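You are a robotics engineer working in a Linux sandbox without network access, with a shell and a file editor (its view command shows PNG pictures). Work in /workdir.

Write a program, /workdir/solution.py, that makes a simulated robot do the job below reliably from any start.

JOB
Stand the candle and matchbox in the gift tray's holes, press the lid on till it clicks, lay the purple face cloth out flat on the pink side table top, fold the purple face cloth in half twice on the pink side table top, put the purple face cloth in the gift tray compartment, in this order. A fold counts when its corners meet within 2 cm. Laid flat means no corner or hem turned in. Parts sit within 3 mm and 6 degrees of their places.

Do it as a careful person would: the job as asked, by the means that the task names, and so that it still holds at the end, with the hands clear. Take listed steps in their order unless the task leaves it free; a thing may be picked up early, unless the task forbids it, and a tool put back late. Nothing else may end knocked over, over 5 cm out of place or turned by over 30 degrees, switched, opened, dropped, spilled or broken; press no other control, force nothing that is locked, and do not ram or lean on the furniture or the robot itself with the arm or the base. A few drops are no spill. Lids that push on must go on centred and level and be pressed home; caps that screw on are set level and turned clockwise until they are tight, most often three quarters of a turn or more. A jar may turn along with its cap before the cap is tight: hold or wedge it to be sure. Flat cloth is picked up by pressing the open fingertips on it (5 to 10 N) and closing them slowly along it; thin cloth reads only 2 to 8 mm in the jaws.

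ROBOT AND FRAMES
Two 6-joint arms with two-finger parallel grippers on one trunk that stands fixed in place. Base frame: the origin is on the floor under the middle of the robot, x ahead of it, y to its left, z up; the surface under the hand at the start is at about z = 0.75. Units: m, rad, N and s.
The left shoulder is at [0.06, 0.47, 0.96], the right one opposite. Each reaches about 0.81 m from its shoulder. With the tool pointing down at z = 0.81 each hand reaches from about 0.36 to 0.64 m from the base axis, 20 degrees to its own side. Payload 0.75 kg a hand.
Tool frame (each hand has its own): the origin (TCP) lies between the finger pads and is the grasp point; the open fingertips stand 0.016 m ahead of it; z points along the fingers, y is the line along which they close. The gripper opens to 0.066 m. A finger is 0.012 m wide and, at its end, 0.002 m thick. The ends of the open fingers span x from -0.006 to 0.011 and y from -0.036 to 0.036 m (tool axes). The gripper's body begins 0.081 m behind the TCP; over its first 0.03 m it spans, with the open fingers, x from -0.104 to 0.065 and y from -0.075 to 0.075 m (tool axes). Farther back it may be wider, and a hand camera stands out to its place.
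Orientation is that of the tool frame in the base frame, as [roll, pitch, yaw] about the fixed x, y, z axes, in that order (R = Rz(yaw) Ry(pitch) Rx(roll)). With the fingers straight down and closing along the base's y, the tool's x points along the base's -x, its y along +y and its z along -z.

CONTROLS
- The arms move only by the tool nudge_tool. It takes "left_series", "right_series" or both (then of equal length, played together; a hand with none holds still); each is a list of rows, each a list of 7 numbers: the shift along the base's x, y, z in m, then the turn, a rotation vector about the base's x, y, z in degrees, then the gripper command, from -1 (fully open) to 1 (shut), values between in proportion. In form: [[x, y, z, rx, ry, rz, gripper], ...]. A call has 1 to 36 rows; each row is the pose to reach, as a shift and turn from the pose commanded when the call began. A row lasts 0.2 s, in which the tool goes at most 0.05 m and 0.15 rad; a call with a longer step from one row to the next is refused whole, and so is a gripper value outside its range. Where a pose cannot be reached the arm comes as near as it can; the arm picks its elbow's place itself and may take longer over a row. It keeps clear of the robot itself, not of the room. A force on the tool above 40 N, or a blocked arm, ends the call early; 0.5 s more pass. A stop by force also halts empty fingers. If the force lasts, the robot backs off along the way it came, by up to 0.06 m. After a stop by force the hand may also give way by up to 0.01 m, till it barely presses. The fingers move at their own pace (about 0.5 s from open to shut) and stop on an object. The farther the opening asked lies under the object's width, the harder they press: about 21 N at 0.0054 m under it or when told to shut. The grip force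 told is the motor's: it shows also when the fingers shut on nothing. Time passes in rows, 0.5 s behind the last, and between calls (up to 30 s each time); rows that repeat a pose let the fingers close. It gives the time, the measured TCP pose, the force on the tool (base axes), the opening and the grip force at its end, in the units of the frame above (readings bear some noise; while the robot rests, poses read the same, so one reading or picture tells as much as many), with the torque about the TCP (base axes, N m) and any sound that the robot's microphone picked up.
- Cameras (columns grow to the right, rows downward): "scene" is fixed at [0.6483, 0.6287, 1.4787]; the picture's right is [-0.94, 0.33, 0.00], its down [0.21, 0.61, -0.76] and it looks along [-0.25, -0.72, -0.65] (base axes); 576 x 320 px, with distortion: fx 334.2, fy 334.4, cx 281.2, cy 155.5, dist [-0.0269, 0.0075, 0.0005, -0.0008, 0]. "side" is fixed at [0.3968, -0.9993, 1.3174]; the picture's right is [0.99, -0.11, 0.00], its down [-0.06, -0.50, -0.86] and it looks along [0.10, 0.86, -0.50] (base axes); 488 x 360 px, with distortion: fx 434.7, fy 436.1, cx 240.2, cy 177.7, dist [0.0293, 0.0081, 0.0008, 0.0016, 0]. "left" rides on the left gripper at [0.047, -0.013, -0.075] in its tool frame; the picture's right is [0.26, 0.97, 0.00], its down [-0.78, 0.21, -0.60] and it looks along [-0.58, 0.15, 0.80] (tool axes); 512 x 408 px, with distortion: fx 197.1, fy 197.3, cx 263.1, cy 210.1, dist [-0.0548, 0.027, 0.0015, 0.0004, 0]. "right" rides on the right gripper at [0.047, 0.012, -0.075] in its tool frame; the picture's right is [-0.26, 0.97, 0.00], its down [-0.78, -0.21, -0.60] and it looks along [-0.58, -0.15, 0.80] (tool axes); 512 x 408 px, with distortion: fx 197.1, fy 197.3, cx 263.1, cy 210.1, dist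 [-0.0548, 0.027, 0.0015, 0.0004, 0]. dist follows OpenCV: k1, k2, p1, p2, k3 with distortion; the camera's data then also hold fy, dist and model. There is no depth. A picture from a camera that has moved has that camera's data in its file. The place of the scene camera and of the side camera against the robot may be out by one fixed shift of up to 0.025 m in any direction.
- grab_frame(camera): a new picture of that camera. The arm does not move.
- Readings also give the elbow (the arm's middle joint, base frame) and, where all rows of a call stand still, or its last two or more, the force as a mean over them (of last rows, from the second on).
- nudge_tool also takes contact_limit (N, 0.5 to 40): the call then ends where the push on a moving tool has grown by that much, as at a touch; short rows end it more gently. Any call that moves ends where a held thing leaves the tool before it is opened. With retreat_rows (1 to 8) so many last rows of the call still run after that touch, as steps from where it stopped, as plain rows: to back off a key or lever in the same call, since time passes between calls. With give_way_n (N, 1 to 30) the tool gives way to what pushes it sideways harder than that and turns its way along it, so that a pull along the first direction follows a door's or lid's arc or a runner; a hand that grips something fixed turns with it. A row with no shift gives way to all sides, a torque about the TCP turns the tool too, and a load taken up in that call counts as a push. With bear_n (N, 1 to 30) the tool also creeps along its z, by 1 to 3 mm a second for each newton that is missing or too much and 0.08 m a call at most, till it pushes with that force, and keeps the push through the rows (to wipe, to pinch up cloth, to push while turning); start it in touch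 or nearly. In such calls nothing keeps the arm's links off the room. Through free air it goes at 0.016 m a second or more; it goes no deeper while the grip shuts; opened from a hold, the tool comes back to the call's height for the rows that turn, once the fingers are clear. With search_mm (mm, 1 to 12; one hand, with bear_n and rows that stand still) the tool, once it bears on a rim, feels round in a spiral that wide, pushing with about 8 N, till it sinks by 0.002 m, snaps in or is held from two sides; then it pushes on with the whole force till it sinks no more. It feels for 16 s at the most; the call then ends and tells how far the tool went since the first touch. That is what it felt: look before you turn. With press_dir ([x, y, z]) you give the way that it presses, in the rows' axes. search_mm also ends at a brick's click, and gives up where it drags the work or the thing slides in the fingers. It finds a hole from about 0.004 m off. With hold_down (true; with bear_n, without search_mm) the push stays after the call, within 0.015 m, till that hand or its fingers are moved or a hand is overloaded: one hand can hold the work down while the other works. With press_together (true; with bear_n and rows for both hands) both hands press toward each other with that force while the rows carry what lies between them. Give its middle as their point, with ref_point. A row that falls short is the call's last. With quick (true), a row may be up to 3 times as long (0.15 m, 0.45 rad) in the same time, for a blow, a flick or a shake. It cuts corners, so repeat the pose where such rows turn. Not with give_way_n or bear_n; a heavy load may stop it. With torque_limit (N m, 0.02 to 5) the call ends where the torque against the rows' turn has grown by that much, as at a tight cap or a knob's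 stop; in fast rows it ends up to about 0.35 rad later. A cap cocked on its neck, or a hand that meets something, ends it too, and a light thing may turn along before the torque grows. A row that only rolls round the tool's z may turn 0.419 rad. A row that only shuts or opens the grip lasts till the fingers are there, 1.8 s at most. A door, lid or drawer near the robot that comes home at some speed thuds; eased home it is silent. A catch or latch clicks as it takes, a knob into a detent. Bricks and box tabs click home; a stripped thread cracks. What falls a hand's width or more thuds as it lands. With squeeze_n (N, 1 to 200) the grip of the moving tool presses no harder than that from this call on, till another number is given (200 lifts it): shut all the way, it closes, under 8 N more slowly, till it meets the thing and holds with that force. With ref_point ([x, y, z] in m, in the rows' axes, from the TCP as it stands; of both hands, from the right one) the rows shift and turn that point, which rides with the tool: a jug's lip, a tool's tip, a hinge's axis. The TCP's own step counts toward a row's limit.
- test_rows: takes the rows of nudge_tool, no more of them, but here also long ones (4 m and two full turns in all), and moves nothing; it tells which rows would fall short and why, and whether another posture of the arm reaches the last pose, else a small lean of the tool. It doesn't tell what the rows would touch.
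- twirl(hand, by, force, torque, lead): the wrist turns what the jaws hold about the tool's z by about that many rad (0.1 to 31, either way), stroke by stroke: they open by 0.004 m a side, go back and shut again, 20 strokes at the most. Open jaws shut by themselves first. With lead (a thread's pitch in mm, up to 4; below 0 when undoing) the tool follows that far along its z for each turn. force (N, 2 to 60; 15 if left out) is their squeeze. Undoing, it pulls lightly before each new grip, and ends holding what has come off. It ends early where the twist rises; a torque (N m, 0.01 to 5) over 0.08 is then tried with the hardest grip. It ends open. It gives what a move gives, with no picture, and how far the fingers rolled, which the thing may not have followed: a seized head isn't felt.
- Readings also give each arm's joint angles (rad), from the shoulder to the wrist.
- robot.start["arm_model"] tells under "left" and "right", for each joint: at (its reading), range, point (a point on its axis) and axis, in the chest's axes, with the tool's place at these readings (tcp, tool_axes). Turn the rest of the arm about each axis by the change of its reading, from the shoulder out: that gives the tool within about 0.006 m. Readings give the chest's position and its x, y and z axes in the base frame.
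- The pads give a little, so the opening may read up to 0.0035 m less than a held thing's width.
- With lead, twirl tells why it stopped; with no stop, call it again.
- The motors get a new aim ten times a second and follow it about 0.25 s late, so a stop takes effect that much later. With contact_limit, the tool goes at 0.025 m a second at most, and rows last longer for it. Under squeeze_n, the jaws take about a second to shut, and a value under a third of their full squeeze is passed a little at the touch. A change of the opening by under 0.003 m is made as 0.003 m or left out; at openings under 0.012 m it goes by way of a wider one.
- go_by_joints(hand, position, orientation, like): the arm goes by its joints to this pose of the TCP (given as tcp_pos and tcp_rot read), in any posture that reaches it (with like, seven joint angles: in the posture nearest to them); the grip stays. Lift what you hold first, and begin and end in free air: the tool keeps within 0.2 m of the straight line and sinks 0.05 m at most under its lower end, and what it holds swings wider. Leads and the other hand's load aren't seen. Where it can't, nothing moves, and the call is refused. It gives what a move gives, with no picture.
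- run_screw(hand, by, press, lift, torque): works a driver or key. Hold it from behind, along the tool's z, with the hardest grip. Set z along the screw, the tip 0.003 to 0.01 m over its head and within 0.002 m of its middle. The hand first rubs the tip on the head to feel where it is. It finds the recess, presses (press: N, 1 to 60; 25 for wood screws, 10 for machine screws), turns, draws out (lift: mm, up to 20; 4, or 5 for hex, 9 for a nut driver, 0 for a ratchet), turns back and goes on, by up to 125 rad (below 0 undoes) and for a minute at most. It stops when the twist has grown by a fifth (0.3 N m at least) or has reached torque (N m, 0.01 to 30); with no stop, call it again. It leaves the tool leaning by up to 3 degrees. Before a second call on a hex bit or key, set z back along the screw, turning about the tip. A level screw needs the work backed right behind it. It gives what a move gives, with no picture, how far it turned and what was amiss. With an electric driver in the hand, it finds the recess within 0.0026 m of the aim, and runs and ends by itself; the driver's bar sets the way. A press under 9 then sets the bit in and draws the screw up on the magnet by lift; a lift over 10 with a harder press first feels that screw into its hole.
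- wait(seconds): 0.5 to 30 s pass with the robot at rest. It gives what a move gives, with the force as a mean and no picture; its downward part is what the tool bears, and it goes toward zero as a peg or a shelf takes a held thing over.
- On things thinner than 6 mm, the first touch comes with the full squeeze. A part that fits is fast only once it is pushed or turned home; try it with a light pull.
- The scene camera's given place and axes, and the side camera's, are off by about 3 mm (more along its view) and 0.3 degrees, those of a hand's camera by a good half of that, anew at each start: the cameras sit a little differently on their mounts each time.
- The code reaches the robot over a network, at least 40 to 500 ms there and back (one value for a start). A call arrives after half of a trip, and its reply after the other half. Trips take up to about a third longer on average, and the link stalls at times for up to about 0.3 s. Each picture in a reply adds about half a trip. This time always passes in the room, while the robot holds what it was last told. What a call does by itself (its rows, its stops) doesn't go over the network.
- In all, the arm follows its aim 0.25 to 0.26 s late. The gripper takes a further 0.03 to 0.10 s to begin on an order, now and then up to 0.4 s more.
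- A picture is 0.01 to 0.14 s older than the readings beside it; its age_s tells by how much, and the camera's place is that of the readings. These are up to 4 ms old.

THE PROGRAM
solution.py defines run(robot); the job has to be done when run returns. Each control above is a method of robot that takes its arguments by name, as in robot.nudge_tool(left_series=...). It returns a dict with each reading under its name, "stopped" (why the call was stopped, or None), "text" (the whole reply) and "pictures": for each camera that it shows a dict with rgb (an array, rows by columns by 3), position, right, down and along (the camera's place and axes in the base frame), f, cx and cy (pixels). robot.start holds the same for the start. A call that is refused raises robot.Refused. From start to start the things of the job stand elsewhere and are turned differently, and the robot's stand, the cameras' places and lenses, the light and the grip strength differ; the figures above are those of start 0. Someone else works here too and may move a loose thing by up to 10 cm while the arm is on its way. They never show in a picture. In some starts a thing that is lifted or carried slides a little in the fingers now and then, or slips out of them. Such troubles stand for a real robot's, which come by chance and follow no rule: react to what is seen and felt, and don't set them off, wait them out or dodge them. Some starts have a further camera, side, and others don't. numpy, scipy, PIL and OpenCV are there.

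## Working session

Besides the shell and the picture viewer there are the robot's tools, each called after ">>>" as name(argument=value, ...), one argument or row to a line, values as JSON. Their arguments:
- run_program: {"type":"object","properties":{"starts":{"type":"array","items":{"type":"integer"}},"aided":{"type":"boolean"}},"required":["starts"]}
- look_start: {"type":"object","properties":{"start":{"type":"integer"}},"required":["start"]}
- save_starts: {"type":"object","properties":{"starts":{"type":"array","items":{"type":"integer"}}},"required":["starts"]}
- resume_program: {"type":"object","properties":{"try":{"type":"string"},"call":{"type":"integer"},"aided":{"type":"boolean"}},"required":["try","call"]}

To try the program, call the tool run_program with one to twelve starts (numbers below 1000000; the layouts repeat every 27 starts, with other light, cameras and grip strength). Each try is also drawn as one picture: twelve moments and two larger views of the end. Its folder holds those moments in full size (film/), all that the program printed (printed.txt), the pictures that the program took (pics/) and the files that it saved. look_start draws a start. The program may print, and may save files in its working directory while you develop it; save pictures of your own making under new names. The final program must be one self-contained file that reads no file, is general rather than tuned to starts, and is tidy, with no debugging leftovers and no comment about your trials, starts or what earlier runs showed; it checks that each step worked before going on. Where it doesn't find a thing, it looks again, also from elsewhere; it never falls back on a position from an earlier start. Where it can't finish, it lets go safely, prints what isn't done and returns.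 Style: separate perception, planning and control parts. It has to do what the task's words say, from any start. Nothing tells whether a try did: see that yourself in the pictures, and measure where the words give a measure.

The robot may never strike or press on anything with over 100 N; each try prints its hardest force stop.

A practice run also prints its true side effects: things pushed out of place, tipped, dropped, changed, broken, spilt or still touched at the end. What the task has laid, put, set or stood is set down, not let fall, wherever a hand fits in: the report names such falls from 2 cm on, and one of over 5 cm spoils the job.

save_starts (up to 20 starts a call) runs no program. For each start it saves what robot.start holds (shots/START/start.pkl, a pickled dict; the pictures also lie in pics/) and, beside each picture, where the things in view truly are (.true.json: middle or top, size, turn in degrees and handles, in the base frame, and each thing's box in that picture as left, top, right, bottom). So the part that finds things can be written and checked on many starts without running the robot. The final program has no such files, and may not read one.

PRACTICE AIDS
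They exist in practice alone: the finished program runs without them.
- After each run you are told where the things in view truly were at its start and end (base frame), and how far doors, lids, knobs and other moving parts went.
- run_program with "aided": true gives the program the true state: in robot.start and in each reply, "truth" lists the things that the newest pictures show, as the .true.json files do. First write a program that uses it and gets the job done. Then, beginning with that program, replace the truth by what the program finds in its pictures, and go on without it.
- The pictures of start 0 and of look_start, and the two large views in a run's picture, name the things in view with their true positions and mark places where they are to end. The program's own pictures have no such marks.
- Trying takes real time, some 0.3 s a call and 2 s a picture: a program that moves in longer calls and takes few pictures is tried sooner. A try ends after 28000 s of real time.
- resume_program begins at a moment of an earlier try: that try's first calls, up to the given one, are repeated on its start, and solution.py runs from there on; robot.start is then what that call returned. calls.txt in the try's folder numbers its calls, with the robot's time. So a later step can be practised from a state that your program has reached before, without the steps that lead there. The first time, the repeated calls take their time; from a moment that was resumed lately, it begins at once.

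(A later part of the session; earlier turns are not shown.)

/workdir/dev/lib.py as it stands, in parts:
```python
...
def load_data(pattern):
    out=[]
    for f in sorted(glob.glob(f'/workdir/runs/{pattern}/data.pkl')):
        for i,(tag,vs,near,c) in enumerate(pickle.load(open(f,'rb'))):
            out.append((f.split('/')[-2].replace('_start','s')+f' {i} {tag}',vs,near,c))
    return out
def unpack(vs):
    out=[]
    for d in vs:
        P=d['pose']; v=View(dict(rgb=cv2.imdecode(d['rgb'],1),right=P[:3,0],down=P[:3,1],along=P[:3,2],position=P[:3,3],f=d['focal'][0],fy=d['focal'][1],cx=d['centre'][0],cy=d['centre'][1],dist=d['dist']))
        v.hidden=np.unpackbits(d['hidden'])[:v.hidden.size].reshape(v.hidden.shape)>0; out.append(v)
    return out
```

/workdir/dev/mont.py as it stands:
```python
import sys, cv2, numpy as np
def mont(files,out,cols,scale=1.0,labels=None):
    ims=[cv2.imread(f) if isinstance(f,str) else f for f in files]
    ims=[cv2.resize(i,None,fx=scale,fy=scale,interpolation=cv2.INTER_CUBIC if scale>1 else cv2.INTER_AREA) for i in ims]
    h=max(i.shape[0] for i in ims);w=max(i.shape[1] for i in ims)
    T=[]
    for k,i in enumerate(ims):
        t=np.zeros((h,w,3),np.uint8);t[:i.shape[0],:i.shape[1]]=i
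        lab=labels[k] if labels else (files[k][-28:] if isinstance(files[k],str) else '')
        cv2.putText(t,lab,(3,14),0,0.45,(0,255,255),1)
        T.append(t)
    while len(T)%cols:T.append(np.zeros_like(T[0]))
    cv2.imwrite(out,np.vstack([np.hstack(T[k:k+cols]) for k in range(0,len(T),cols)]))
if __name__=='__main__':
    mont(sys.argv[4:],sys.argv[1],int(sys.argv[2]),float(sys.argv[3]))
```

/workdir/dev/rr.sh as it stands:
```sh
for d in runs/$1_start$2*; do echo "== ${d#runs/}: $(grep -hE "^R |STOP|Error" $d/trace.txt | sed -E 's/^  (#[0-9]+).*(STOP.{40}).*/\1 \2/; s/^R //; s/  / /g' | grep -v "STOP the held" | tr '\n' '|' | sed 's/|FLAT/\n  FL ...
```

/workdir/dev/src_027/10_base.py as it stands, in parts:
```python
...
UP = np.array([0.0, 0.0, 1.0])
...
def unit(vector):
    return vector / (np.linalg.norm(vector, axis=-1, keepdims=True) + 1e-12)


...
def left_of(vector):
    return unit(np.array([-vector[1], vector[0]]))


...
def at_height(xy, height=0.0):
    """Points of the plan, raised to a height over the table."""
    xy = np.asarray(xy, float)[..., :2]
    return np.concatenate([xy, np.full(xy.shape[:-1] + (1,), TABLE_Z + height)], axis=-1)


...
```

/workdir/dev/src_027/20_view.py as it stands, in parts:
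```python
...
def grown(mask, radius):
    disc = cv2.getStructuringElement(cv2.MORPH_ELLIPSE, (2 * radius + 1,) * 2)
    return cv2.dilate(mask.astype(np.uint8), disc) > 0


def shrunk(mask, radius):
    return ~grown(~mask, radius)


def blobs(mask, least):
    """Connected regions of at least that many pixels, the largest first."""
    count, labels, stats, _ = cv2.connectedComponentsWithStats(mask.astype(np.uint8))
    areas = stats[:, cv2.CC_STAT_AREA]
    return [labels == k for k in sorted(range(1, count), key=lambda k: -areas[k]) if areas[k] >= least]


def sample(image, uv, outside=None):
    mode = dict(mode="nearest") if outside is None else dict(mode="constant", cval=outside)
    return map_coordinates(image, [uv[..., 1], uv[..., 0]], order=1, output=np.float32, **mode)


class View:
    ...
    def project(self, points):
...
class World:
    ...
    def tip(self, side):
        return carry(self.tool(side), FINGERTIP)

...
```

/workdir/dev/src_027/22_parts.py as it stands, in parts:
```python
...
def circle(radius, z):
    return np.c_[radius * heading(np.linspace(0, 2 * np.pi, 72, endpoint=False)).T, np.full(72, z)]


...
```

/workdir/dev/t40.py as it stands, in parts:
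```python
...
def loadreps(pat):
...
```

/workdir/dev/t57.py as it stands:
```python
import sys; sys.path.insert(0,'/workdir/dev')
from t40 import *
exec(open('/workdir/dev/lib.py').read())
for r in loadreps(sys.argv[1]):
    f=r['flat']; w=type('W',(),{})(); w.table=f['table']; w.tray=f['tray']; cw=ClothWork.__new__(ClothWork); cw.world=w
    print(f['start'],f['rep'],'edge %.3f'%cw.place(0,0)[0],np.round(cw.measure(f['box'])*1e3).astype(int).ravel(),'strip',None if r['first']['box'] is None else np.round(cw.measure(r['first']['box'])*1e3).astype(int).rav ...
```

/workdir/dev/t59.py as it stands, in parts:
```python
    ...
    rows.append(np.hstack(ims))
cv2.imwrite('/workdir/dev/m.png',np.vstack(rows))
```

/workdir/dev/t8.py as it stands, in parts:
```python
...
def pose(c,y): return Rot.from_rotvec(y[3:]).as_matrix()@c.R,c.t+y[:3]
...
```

```bash
cd /workdir; cat > dev/t64.py <<'E'
import sys; sys.path.insert(0,'/workdir/dev')
from t40 import *
f=lambda v:'['+' '.join('%3d'%round(x) for x in v)+']'
reps=[r for p in sys.argv[1:] for r in loadreps(p) if 'pack lifted' in r]
print('across of c2,c3,c0,c1 relative to the spot (before) / tip (lifted, low, final: low tip); box across length')
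for r in sorted(reps,key=lambda r:r['pack lifted']['widths'][0]):
    A=r['flat']['table'][:2,:2]; y=lambda tag:(r[tag]['T'][[2,3,0,1],:2]@A)[:,1]*1e3; tip=lambda tag:(r[tag]['tips'][0,:2]@A)[1]*1e3
    p=r['flat']['p']; spot=(r['pack lifted']['spots'][0]@A)[1]*1e3; b=r['slide']['box']@A*1e3
    s='%d.%d d%d w%.1f L%d sp%d '%(r['flat']['start'],r['flat']['rep'],p['PACK_DEPTH']*1e3,r['pack lifted']['widths'][0]*1e3,b[2:,1].mean()-b[:2,1].mean(),spot-b[:2,1].mean())+f(y('slide')-spot)+' lifted'+f(y('pack lifted')-tip('pack lifted')-(y('slide')-spot))
    if 'pack low' in r: s+=' low'+f(y('pack low')-tip('pack low')-(y('slide')-spot))+' rel'+f(y('pack')-y('pack low'))
    d=y('pack')-y('slide'); print(s,'total',f(d-d[0]))
E
python3 dev/t64.py '029*'
```

```text
across of c2,c3,c0,c1 relative to the spot (before) / tip (lifted, low, final: low tip); box across length
71.2 d58 w10.1 L132 sp55 [ 79  74  71  69] lifted[ -2  -1  -1  -1] low[  9  -3  -6  -3] rel[  0  -1   0  -4] total [  0 -13 -15 -16]
68.0 d52 w10.4 L138 sp48 [ 83  87  91  76] lifted[ -1   0   0   1] total [  0  -9 -12 -15]
69.2 d58 w10.4 L132 sp55 [ 72  70  57  57] lifted[ 12  13  14  14] low[ 18  14  16  13] rel[ -1  -3  -2  -7] total [  0  -6  -3 -11]
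78.1 d52 w10.6 L131 sp48 [ 79  79  64  71] lifted[  7   8   9   8] low[ 15   8   3   2] rel[  0  -1   0  -3] total [  0  -8 -12 -16]
67.2 d52 w10.7 L136 sp49 [ 79  75  79  61] lifted[ -1   1   1   1] low[ 19   7   7   9] rel[ -5  -6  -7  -9] total [  0 -13 -14 -14]
73.1 d58 w10.9 L137 sp55 [ 86  86  89  86] lifted[  1   3   2   2] total [  0 -15 -16 -16]
77.2 d58 w10.9 L131 sp54 [ 81  83  75  75] lifted[ -2  -2  -2  -1] total [  0  -2  -5  -3]
75.1 d52 w11.4 L131 sp46 [ 85  82  76  70] lifted[ -8  -5  -6  -6] total [  0   1   3   0]
74.0 d52 w11.5 L138 sp50 [ 81  82  86  79] lifted[ -2  -2  -2  -2] low[  0  -3   0  -2] rel[  0   0  -1  -4] total [  0  -3  -1  -6]
67.0 d58 w11.6 L133 sp54 [ 72  71  68  63] lifted[  2   3   4   5] total [  0   4   5   6]
71.0 d58 w11.7 L136 sp56 [ 78  78  81  69] lifted[ -2  -2  -2   1] total [  0  -5  -5  -6]
72.1 d58 w11.7 L133 sp56 [ 79  71  57  60] lifted[ -3  -3  -3  -3] total [  0  -1   0 -11]
78.0 d58 w11.8 L135 sp55 [ 76  72  73  60] lifted[  3   4   4   6] total [  0   3   3   3]
70.1 d52 w12.0 L135 sp49 [ 88  87  84  69] lifted[-16 -15 -12 -15] low[ -7 -12  -6  -8] rel[ -2  -2  -5  -7] total [  0  -5  -2  -6]
76.1 d52 w12.2 L136 sp50 [ 89  95  91  82] lifted[  2   2   2   1] low[  1  -5   0  -4] rel[  0   0   0   0] total [  0  -6  -1  -5]
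78.2 d52 w12.2 L137 sp49 [ 67  67  77  86] lifted[ -2  -2  -3  -1] low[ -6  -2   2  -2] rel[ -1  -2  -1  -5] total [  0   3   8   0]
69.0 d52 w12.4 L133 sp51 [ 78  77  72  62] lifted[  1   2   1   1] low[  5   5   2   1] rel[  0   0   1   0] total [  0   0  -2  -4]
69.1 d58 w12.4 L137 sp56 [ 69  74  72  63] lifted[ -8  -8  -9  -8] low[  3  -4  -3  -3] rel[  0   1   1   0] total [  0  -6  -5  -6]
70.0 d58 w12.4 L137 sp55 [ 75  74  82  71] lifted[-12 -13 -12 -10] total [  0  -4  -3  -4]
73.2 d52 w12.6 L135 sp51 [ 93  94  93  80] lifted[  3   3   2   2] total [  0  -1  -1  -2]
74.1 d52 w12.6 L135 sp50 [ 86  81  84  71] lifted[ -2  -3  -2  -3] low[ -5  -5  -4  -5] rel[  0   0   0   1] total [  0   0   1   1]
76.2 d52 w12.6 L134 sp49 [ 94  94  92  80] lifted[  3   2   2   1] low[  3   2   2   1] rel[  0   0   0   0] total [  0  -1  -1  -2]
77.0 d52 w12.6 L135 sp49 [ 90  89  89  74] lifted[  0   0   0   1] low[ -5  -5  -2   0] rel[  0   0   0  -1] total [  0   0   3   4]
70.2 d52 w12.8 L138 sp49 [ 78  79  90  81] lifted[ -1  -1  -1   0] total [  0  -3  -3  -3]
72.2 d52 w12.8 L135 sp52 [ 81  84  79  63] lifted[  2   2   1   3] total [  0  -2  -2   0]
72.0 d58 w12.9 L136 sp56 [ 79  81  75  67] lifted[  7   6   7   8] low[  1   0   3   3] rel[  0   0   0  -1] total [  0  -1   2   1]
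73.0 d58 w12.9 L134 sp57 [ 86  84  82  68] lifted[  3   3   2   4] total [  0   1   2   3]
68.1 d58 w13.1 L132 sp54 [ 81  77  78  70] lifted[  9   9   9  10] low[  1   5   7  10] rel[  0  -1   0  -4] total [  0   3   6   5]
71.1 d52 w13.5 L137 sp49 [ 83  83  89  80] lifted[  3   2   2   2] low[  1   0   3   3] rel[  0   0   0  -1] total [  0  -1   2   1]
68.2 d52 w13.7 L137 sp46 [ 83  89  93  82] lifted[ -2  -2  -1  -1] low[ -2  -3  -2  -2] rel[  0   0   0  -1] total [  0  -1   0  -1]
67.1 d58 w15.0 L138 sp54 [ 69  69  76  63] lifted[  0   0  -1  -1] total [  0  -8  -8 -12]
76.0 d58 w16.6 L139 sp55 [ 71  69  79  68] lifted[ 14  13  13   9] low[ -1   1  13   5] rel[  0  -1  -5  -4] total [  0   1   9   2]
```

```bash
cd /workdir; python3 dev/t57.py '029_start7[57]' | cut -c1-150; for s in 75 77; do awk '/R first/{c=14} c&&c--' runs/029_start$s/trace.txt | grep -vE "grab_frame" | cut -c1-170 | sed -n "$([ $s = 75 ] && echo 1,4 || echo 12,24)p"; done; sh dev/rr.sh 029 | grep -c LOST; grep -c LOST runs/029*/trace.txt | tr '\n' ' '
```

```text
75 0 edge 0.270 [ 59  19 329  51 291 323  21 290] strip [203  34 335  60 296 319 160 311] False tray [ 141. -141.] -0.0
75 1 edge 0.271 [  4  50 277  38 295 310  18 326] strip [136  49 271  40 304 300 169 326] True tray [ 141. -141.] -0.0
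75 2 edge 0.271 [ 37  36 308  39 308 311  35 313] strip [181  35 316  41 310 308 176 315] False tray [ 141. -141.] -0.0
77 0 edge 0.271 [  6  75 281  72 285 341  12 351] strip [150  72 285  70 294 338 160 352] True tray [ 141. -141.] -0.0
77 1 edge 0.271 [ 36  26 311  39 296 313  24 302] strip [169  36 301  41 312 310 173 318] False tray [ 141. -142.] -0.0
77 2 edge 0.271 [ 22  39 294  48 285 325   7 315] strip [166  49 301  59 296 326 161 331] True tray [ 141. -141.] -0.0
R first  [-10,14] [-11,-1]
  #112 t179.5 l n3 [-3.2  7.2  5.5] g-1.00 -> [0.4735, 0.1599, 1.0871] F[8.0, -7.7, 4.8] w0.0655 0.0 | r n3 [ -1.3   0.5 -29.1] g-0.58 -> [0.3729, -0.2146, 0.9624] F[-0.9
SURVEY 4 1 0.51 0.776 [302,316,291,315,330,65,340,51] [272,130,254,131] 5.1
R second NO 268
R first  [-1,14] [-8,2]
  #279 t465.1 l n3 [-2.3 10.4  4.1] g-1.00 -> [0.4667, 0.1695, 1.0888] F[8.6, -7.0, 5.5] w0.0661 0.1 | r n3 [  0.6   2.7 -27.2] g-0.58 -> [0.3718, -0.2071, 0.9644] F[0.5,
SURVEY 4 1 0.52 0.774 [303,54,304,40,312,310,304,312] [273,128,261,134] 5.5
R second NO 272
  #281 t466.9 l n3 [-7.6 -0.3  1.7] g-1.00 -> [0.4617, 0.1722, 1.0896] F[4.8, -2.3, -0.4] w0.0661 0.0 | r n3 [-1.2 -1.2 11.6] g-0.58 -> [0.3711, -0.208, 0.967] F[4.4, 4.4
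SURVEY 1 1 0.52 0.774 [303,54,304,40,312,310,304,312] [287,135,273,141] 6.5
  #283 t470.6 l n10 [ 111.1   96.1 -235.4] g-0.45 -> [0.5646, 0.269, 0.8685] F[1.0, -0.4, 2.0] w0.0479 0.0 | r n10 [ 188.6  211.2 -112.8] g-0.45 -> [0.5592, -0.0036, 0.85
  #286 t474.2 l n11 [  7.6  -3.5 -98.4] g-0.45 -> [0.5724, 0.2638, 0.7737] F[-3.1, 0.9, 7.4] w0.0479 0.0 | r n11 [  6.8   1.2 -72.5] g-0.45 -> [0.5622, 0.0036, 0.7832] F[
  #287 t475.6 l n4 [0. 0. 0.] g-0.45 -> [0.5732, 0.2636, 0.7736] F[-2.5, 0.5, 8.0] w0.0479 0.3 | r n4 [0. 0. 0.] g-0.45 -> [0.5644, 0.0057, 0.7827] F[-8.1, -5.3, 8.2] w0.
  #288 t477.7 l n4 [-21.8 -18.9   0. ] g1.00 -> [0.5603, 0.2518, 0.7731] F[4.7, 0.9, 7.3] w0.0042 27.6 | r n4 [-24.2  15.7   0. ] g1.00 -> [0.5544, 0.0106, 0.7771] F[7.0,
R first  [1,9] [-2,-1]
  #371 t618.1 l n10 [  33.5 -136.3 -234.1] g-0.70 -> [0.4923, 0.033, 0.8597] F[-3.1, 5.3, 0.9] w0.056 0.0 | r n10 [ -1.3   0.8 -27.4] g-0.58 -> [0.3704, -0.2074, 0.9636] 
  #373 t621.2 l n10 [ 11.5   1.6 -91.5] g-0.70 -> [0.5032, 0.0324, 0.7715] F[-2.5, 1.0, 2.5] w0.056 0.1   
0
runs/029_start67/trace.txt:0 runs/029_start68/trace.txt:0 runs/029_start69/trace.txt:0 runs/029_start70/trace.txt:1 runs/029_start71/trace.txt:0 runs/029_start72/trace.txt:0 runs/029_start73/trace.txt:1 runs/029_start74/trace.txt:0 runs/029_start75/trace.txt:0 runs/029_start76/trace.txt:0 runs/029_start77/trace.txt:0 runs/029_start78/trace.txt:0 
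```

```bash
cd /workdir; cat > dev/slib.py <<'E'
exec(open('/workdir/dev/lib.py').read())
import os
def side_data(pat):
    out=[]
    for tag,vs,near,c in load_data(pat):
        if tag.endswith('side') and 'box' in c and np.shape(c['box'])==(4,2):
            out.append((tag.split()[0][4:]+'.'+tag.split()[2],unpack(vs),c['box'][2],np.array(c['own_corners'])[c['idx']],c))
    return out
def plane(v,point,cell=0.0005):
    out=left_of(point-v.pose[:2,3]); u=np.arange(0.03,-0.045,-cell); z=np.arange(0.052,-0.012,-cell)
    G=at_height(point+u[None,:,None]*out)+z[:,None,None]*UP
    return v.project(G).astype(np.float32),u,z,out
def onplane(v,point,P):
    e=v.pose[:3,3]; f=unit(point-e[:2]); t=((point-e[:2])@f)/((P[:,:2]-e[:2])@f); Q=e+(P-e)*t[:,None]
    return np.c_[(Q[:,:2]-point)@left_of(f),Q[:,2]-0.75]
def sp(T): return np.linalg.norm(T[:,None,:2]-T[:,:2],axis=2).max()*1e3
E
cat > dev/t65.py <<'E'
exec(open('/workdir/dev/slib.py').read())
S=side_data('029*'); S.sort(key=lambda s:sp(s[3])); tiles=[]
for name,V,pt,T,c in S[int(sys.argv[1])::2]:
    ims=[]
    for v in V:
        uv,u,z,out=plane(v,pt); im=cv2.remap(np.ascontiguousarray(v.rgb[...,::-1]),uv[...,0],uv[...,1],cv2.INTER_CUBIC)
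        m=sample(v.purple,uv)>0.5; cs=cv2.findContours(np.uint8(m),cv2.RETR_LIST,cv2.CHAIN_APPROX_NONE)[0]
        for q in onplane(v,pt,T): cv2.circle(im,(int((u[0]-q[0])/0.0005),int((z[0]-q[1])/0.0005)),1,(0,255,255),-1)
        ims.append(im)
    im=np.hstack(ims); cv2.putText(im,'%s %d'%(name,sp(T)),(2,124),0,0.4,(255,255,255),1); tiles.append(im)
while len(tiles)%3: tiles.append(tiles[0]*0)
cv2.imwrite('/workdir/dev/m.png',np.vstack([np.hstack(tiles[i:i+3]) for i in range(0,len(tiles),3)]))
E
python3 dev/t65.py 1
```

```text
(no output)
```

View /workdir/dev/m.png

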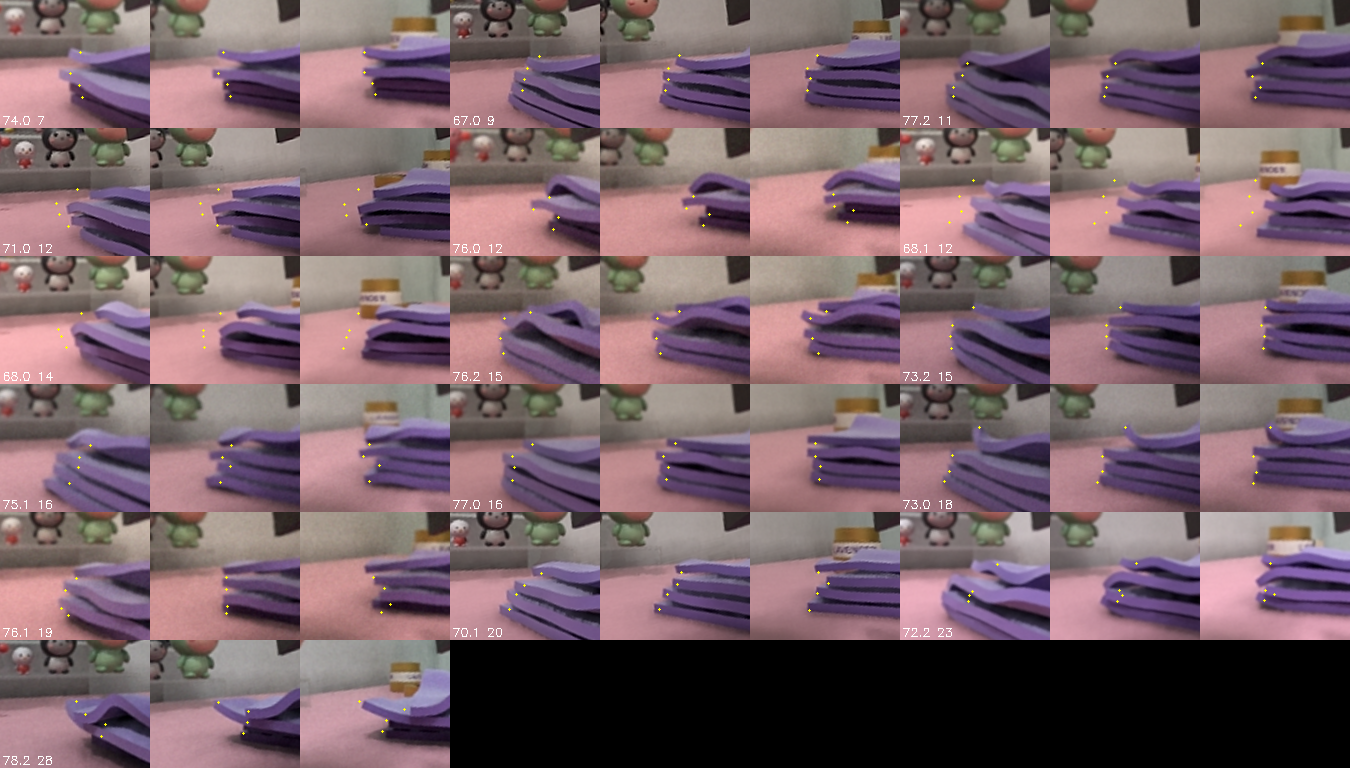

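```bash
cd /workdir; cat >> dev/slib.py <<'E'
def profile(view,point,thr=0.16):
    uv,u,z,out=plane(view,point); red,blue=(sample(view.colour[k],uv) for k in (0,1))
    m=blobs(grown(shrunk((blue>thr)&(blue>red-0.04),1),1),100)[0]
    return np.where(m.any(1),u[m.argmax(1)],-0.06)[::-1],z[::-1],out,m
def tips(V,point,lam=1.0,win=9,thr=0.16,sm=1.0,look=4):
    P=[profile(v,point,thr) for v in V]; U=np.array([p[0] for p in P]); z=P[0][1]; N=np.array([p[2] for p in P])
    S=gaussian_filter1d(U.mean(0),sm); rows=[]
    for sign in (1,-1):
        f=S+sign*lam*z; rows+=[r-sign*3 for r in np.flatnonzero((f==maximum_filter1d(f,win))&(S>S.max()-0.032)) if 3<r<len(z)-4]
    rows=np.array(sorted(rows)); W=maximum_filter1d(U,look+1,axis=1)[:,rows]
    X=np.linalg.lstsq(N,W,rcond=None)[0].T
    return np.c_[X,z[rows]],P
E
cat > dev/t66.py <<'E'
exec(open('/workdir/dev/slib.py').read())
S=side_data('029*'); S.sort(key=lambda s:sp(s[3]))
for kw in (dict(),dict(lam=0.6),dict(lam=1.5),dict(win=13),dict(thr=0.12),dict(thr=0.2),dict(look=2),dict(look=6),dict(sm=2)):
    E=np.array([[sp(T),sp(tips(V,pt,**kw)[0])] for name,V,pt,T,c in S]); d=E[:,1]-E[:,0]
    print(kw,'bias %.1f sd %.1f mad %.1f'%(d.mean(),d.std(),np.median(np.abs(d-np.median(d)))*1.48),'corr %.2f'%np.corrcoef(E.T)[0,1])
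    if not kw: print(' '.join('%s:%d/%d'%(s[0],*e) for s,e in zip(S,E)))
E
python3 dev/t66.py
```

```text
{} bias -2.9 sd 3.1 mad 2.4 corr 0.78
73.1:5/2 74.0:7/6 71.1:9/6 67.0:9/8 71.2:10/10 77.2:11/6 68.2:11/10 71.0:12/10 70.0:12/11 76.0:12/11 69.1:12/8 68.1:12/10 67.1:13/11 68.0:14/11 72.0:14/9 76.2:15/18 78.0:15/13 73.2:15/12 74.1:16/6 75.1:16/16 70.2:16/12 77.0:16/14 78.1:16/14 73.0:18/15 67.2:18/16 76.1:19/13 69.2:19/16 70.1:20/19 69.0:21/15 72.2:23/17 72.1:23/22 78.2:28/13
{'lam': 0.6} bias -2.9 sd 3.0 mad 2.3 corr 0.79
{'lam': 1.5} bias -3.4 sd 3.6 mad 2.6 corr 0.70
{'win': 13} bias -3.7 sd 3.4 mad 2.5 corr 0.74
{'thr': 0.12} bias -3.2 sd 2.8 mad 2.1 corr 0.82
{'thr': 0.2} bias -2.6 sd 3.1 mad 1.8 corr 0.78
{'look': 2} bias -3.1 sd 3.0 mad 2.2 corr 0.79
{'look': 6} bias -3.0 sd 3.0 mad 2.0 corr 0.79
{'sm': 2} bias -3.7 sd 3.3 mad 2.4 corr 0.75
```

```bash
cd /workdir; ls; ls dev dev/src; wc -l dev/src/*; cat dev/build.py
```

```text
dev
pics
runs
shots
solution.py
start0
dev:
ba.pkl
big.py
build.py
cal.pkl
clib.py
e1.py
e10.py
e11.py
e12.py
e13.py
e14.py
e15.py
e16.py
e17.py
e18.py
e2.py
e3.py
e4.py
e5.py
e6.py
e7.py
e8.py
e9.py
ev.py
explib.py
fake.py
geo0.py
harness.py
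layouts.png
lib.py
m.png
m2.png
mont.py
parts.pkl
plib.py
pr.sh
rr.sh
show.py
slib.py
snaps.py
src
src_024
src_025
src_026
src_027
st.sh
summ.py
summ2.py
t1.py
t10.py
t11.py
t12.py
t13.py
t14.py
t15.py
t16.py
t17.py
t18.py
t19.py
t2.py
t20.py
t21.py
t22.py
t23.py
t24.py
t25.py
t26.py
t27.py
t28.py
t29.py
t3.py
t30.py
t31.py
t32.py
t33.py
t34.py
t35.py
t36.py
t37.py
t38.py
t39.py
t4.py
t40.py
t41.py
t42.py
t43.py
t44.py
t45.py
t46.py
t47.py
t48.py
t49.py
t5.py
t50.py
t51.py
t52.py
t53.py
t54.py
t55.py
t56.py
t57.py
t58.py
t59.py
t6.py
t60.py
t61.py
t62.py
t63.py
t64.py
t65.py
t66.py
t7.py
t8.py
t9.py
wlib.py
xlib.py
ylib.py

dev/src:
10_base.py
20_view.py
22_parts.py
24_cloth.py
30_control.py
40_start.py
42_part_plan.py
44_cloth_plan.py
50_run.py
  213 dev/src/10_base.py
  465 dev/src/20_view.py
  186 dev/src/22_parts.py
  130 dev/src/24_cloth.py
  191 dev/src/30_control.py
   29 dev/src/40_start.py
  238 dev/src/42_part_plan.py
  489 dev/src/44_cloth_plan.py
   27 dev/src/50_run.py
 1968 total
"""build.py [experiment files...] [--final]: writes solution.py"""
import sys,glob
args=[a for a in sys.argv[1:] if not a.startswith('--')]
parts=[open(f).read().rstrip('\n')+'\n' for f in sorted(glob.glob('/workdir/dev/src/*.py'))]
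text='\n\n'.join(parts)
if '--final' not in sys.argv:
    text+=''.join('\n\n'+open(a).read() for a in args)+open('/workdir/dev/harness.py').read()
compile(text,'solution.py','exec')
open('/workdir/solution.py','w').write(text); print(len(text.split('\n')),'lines')
```

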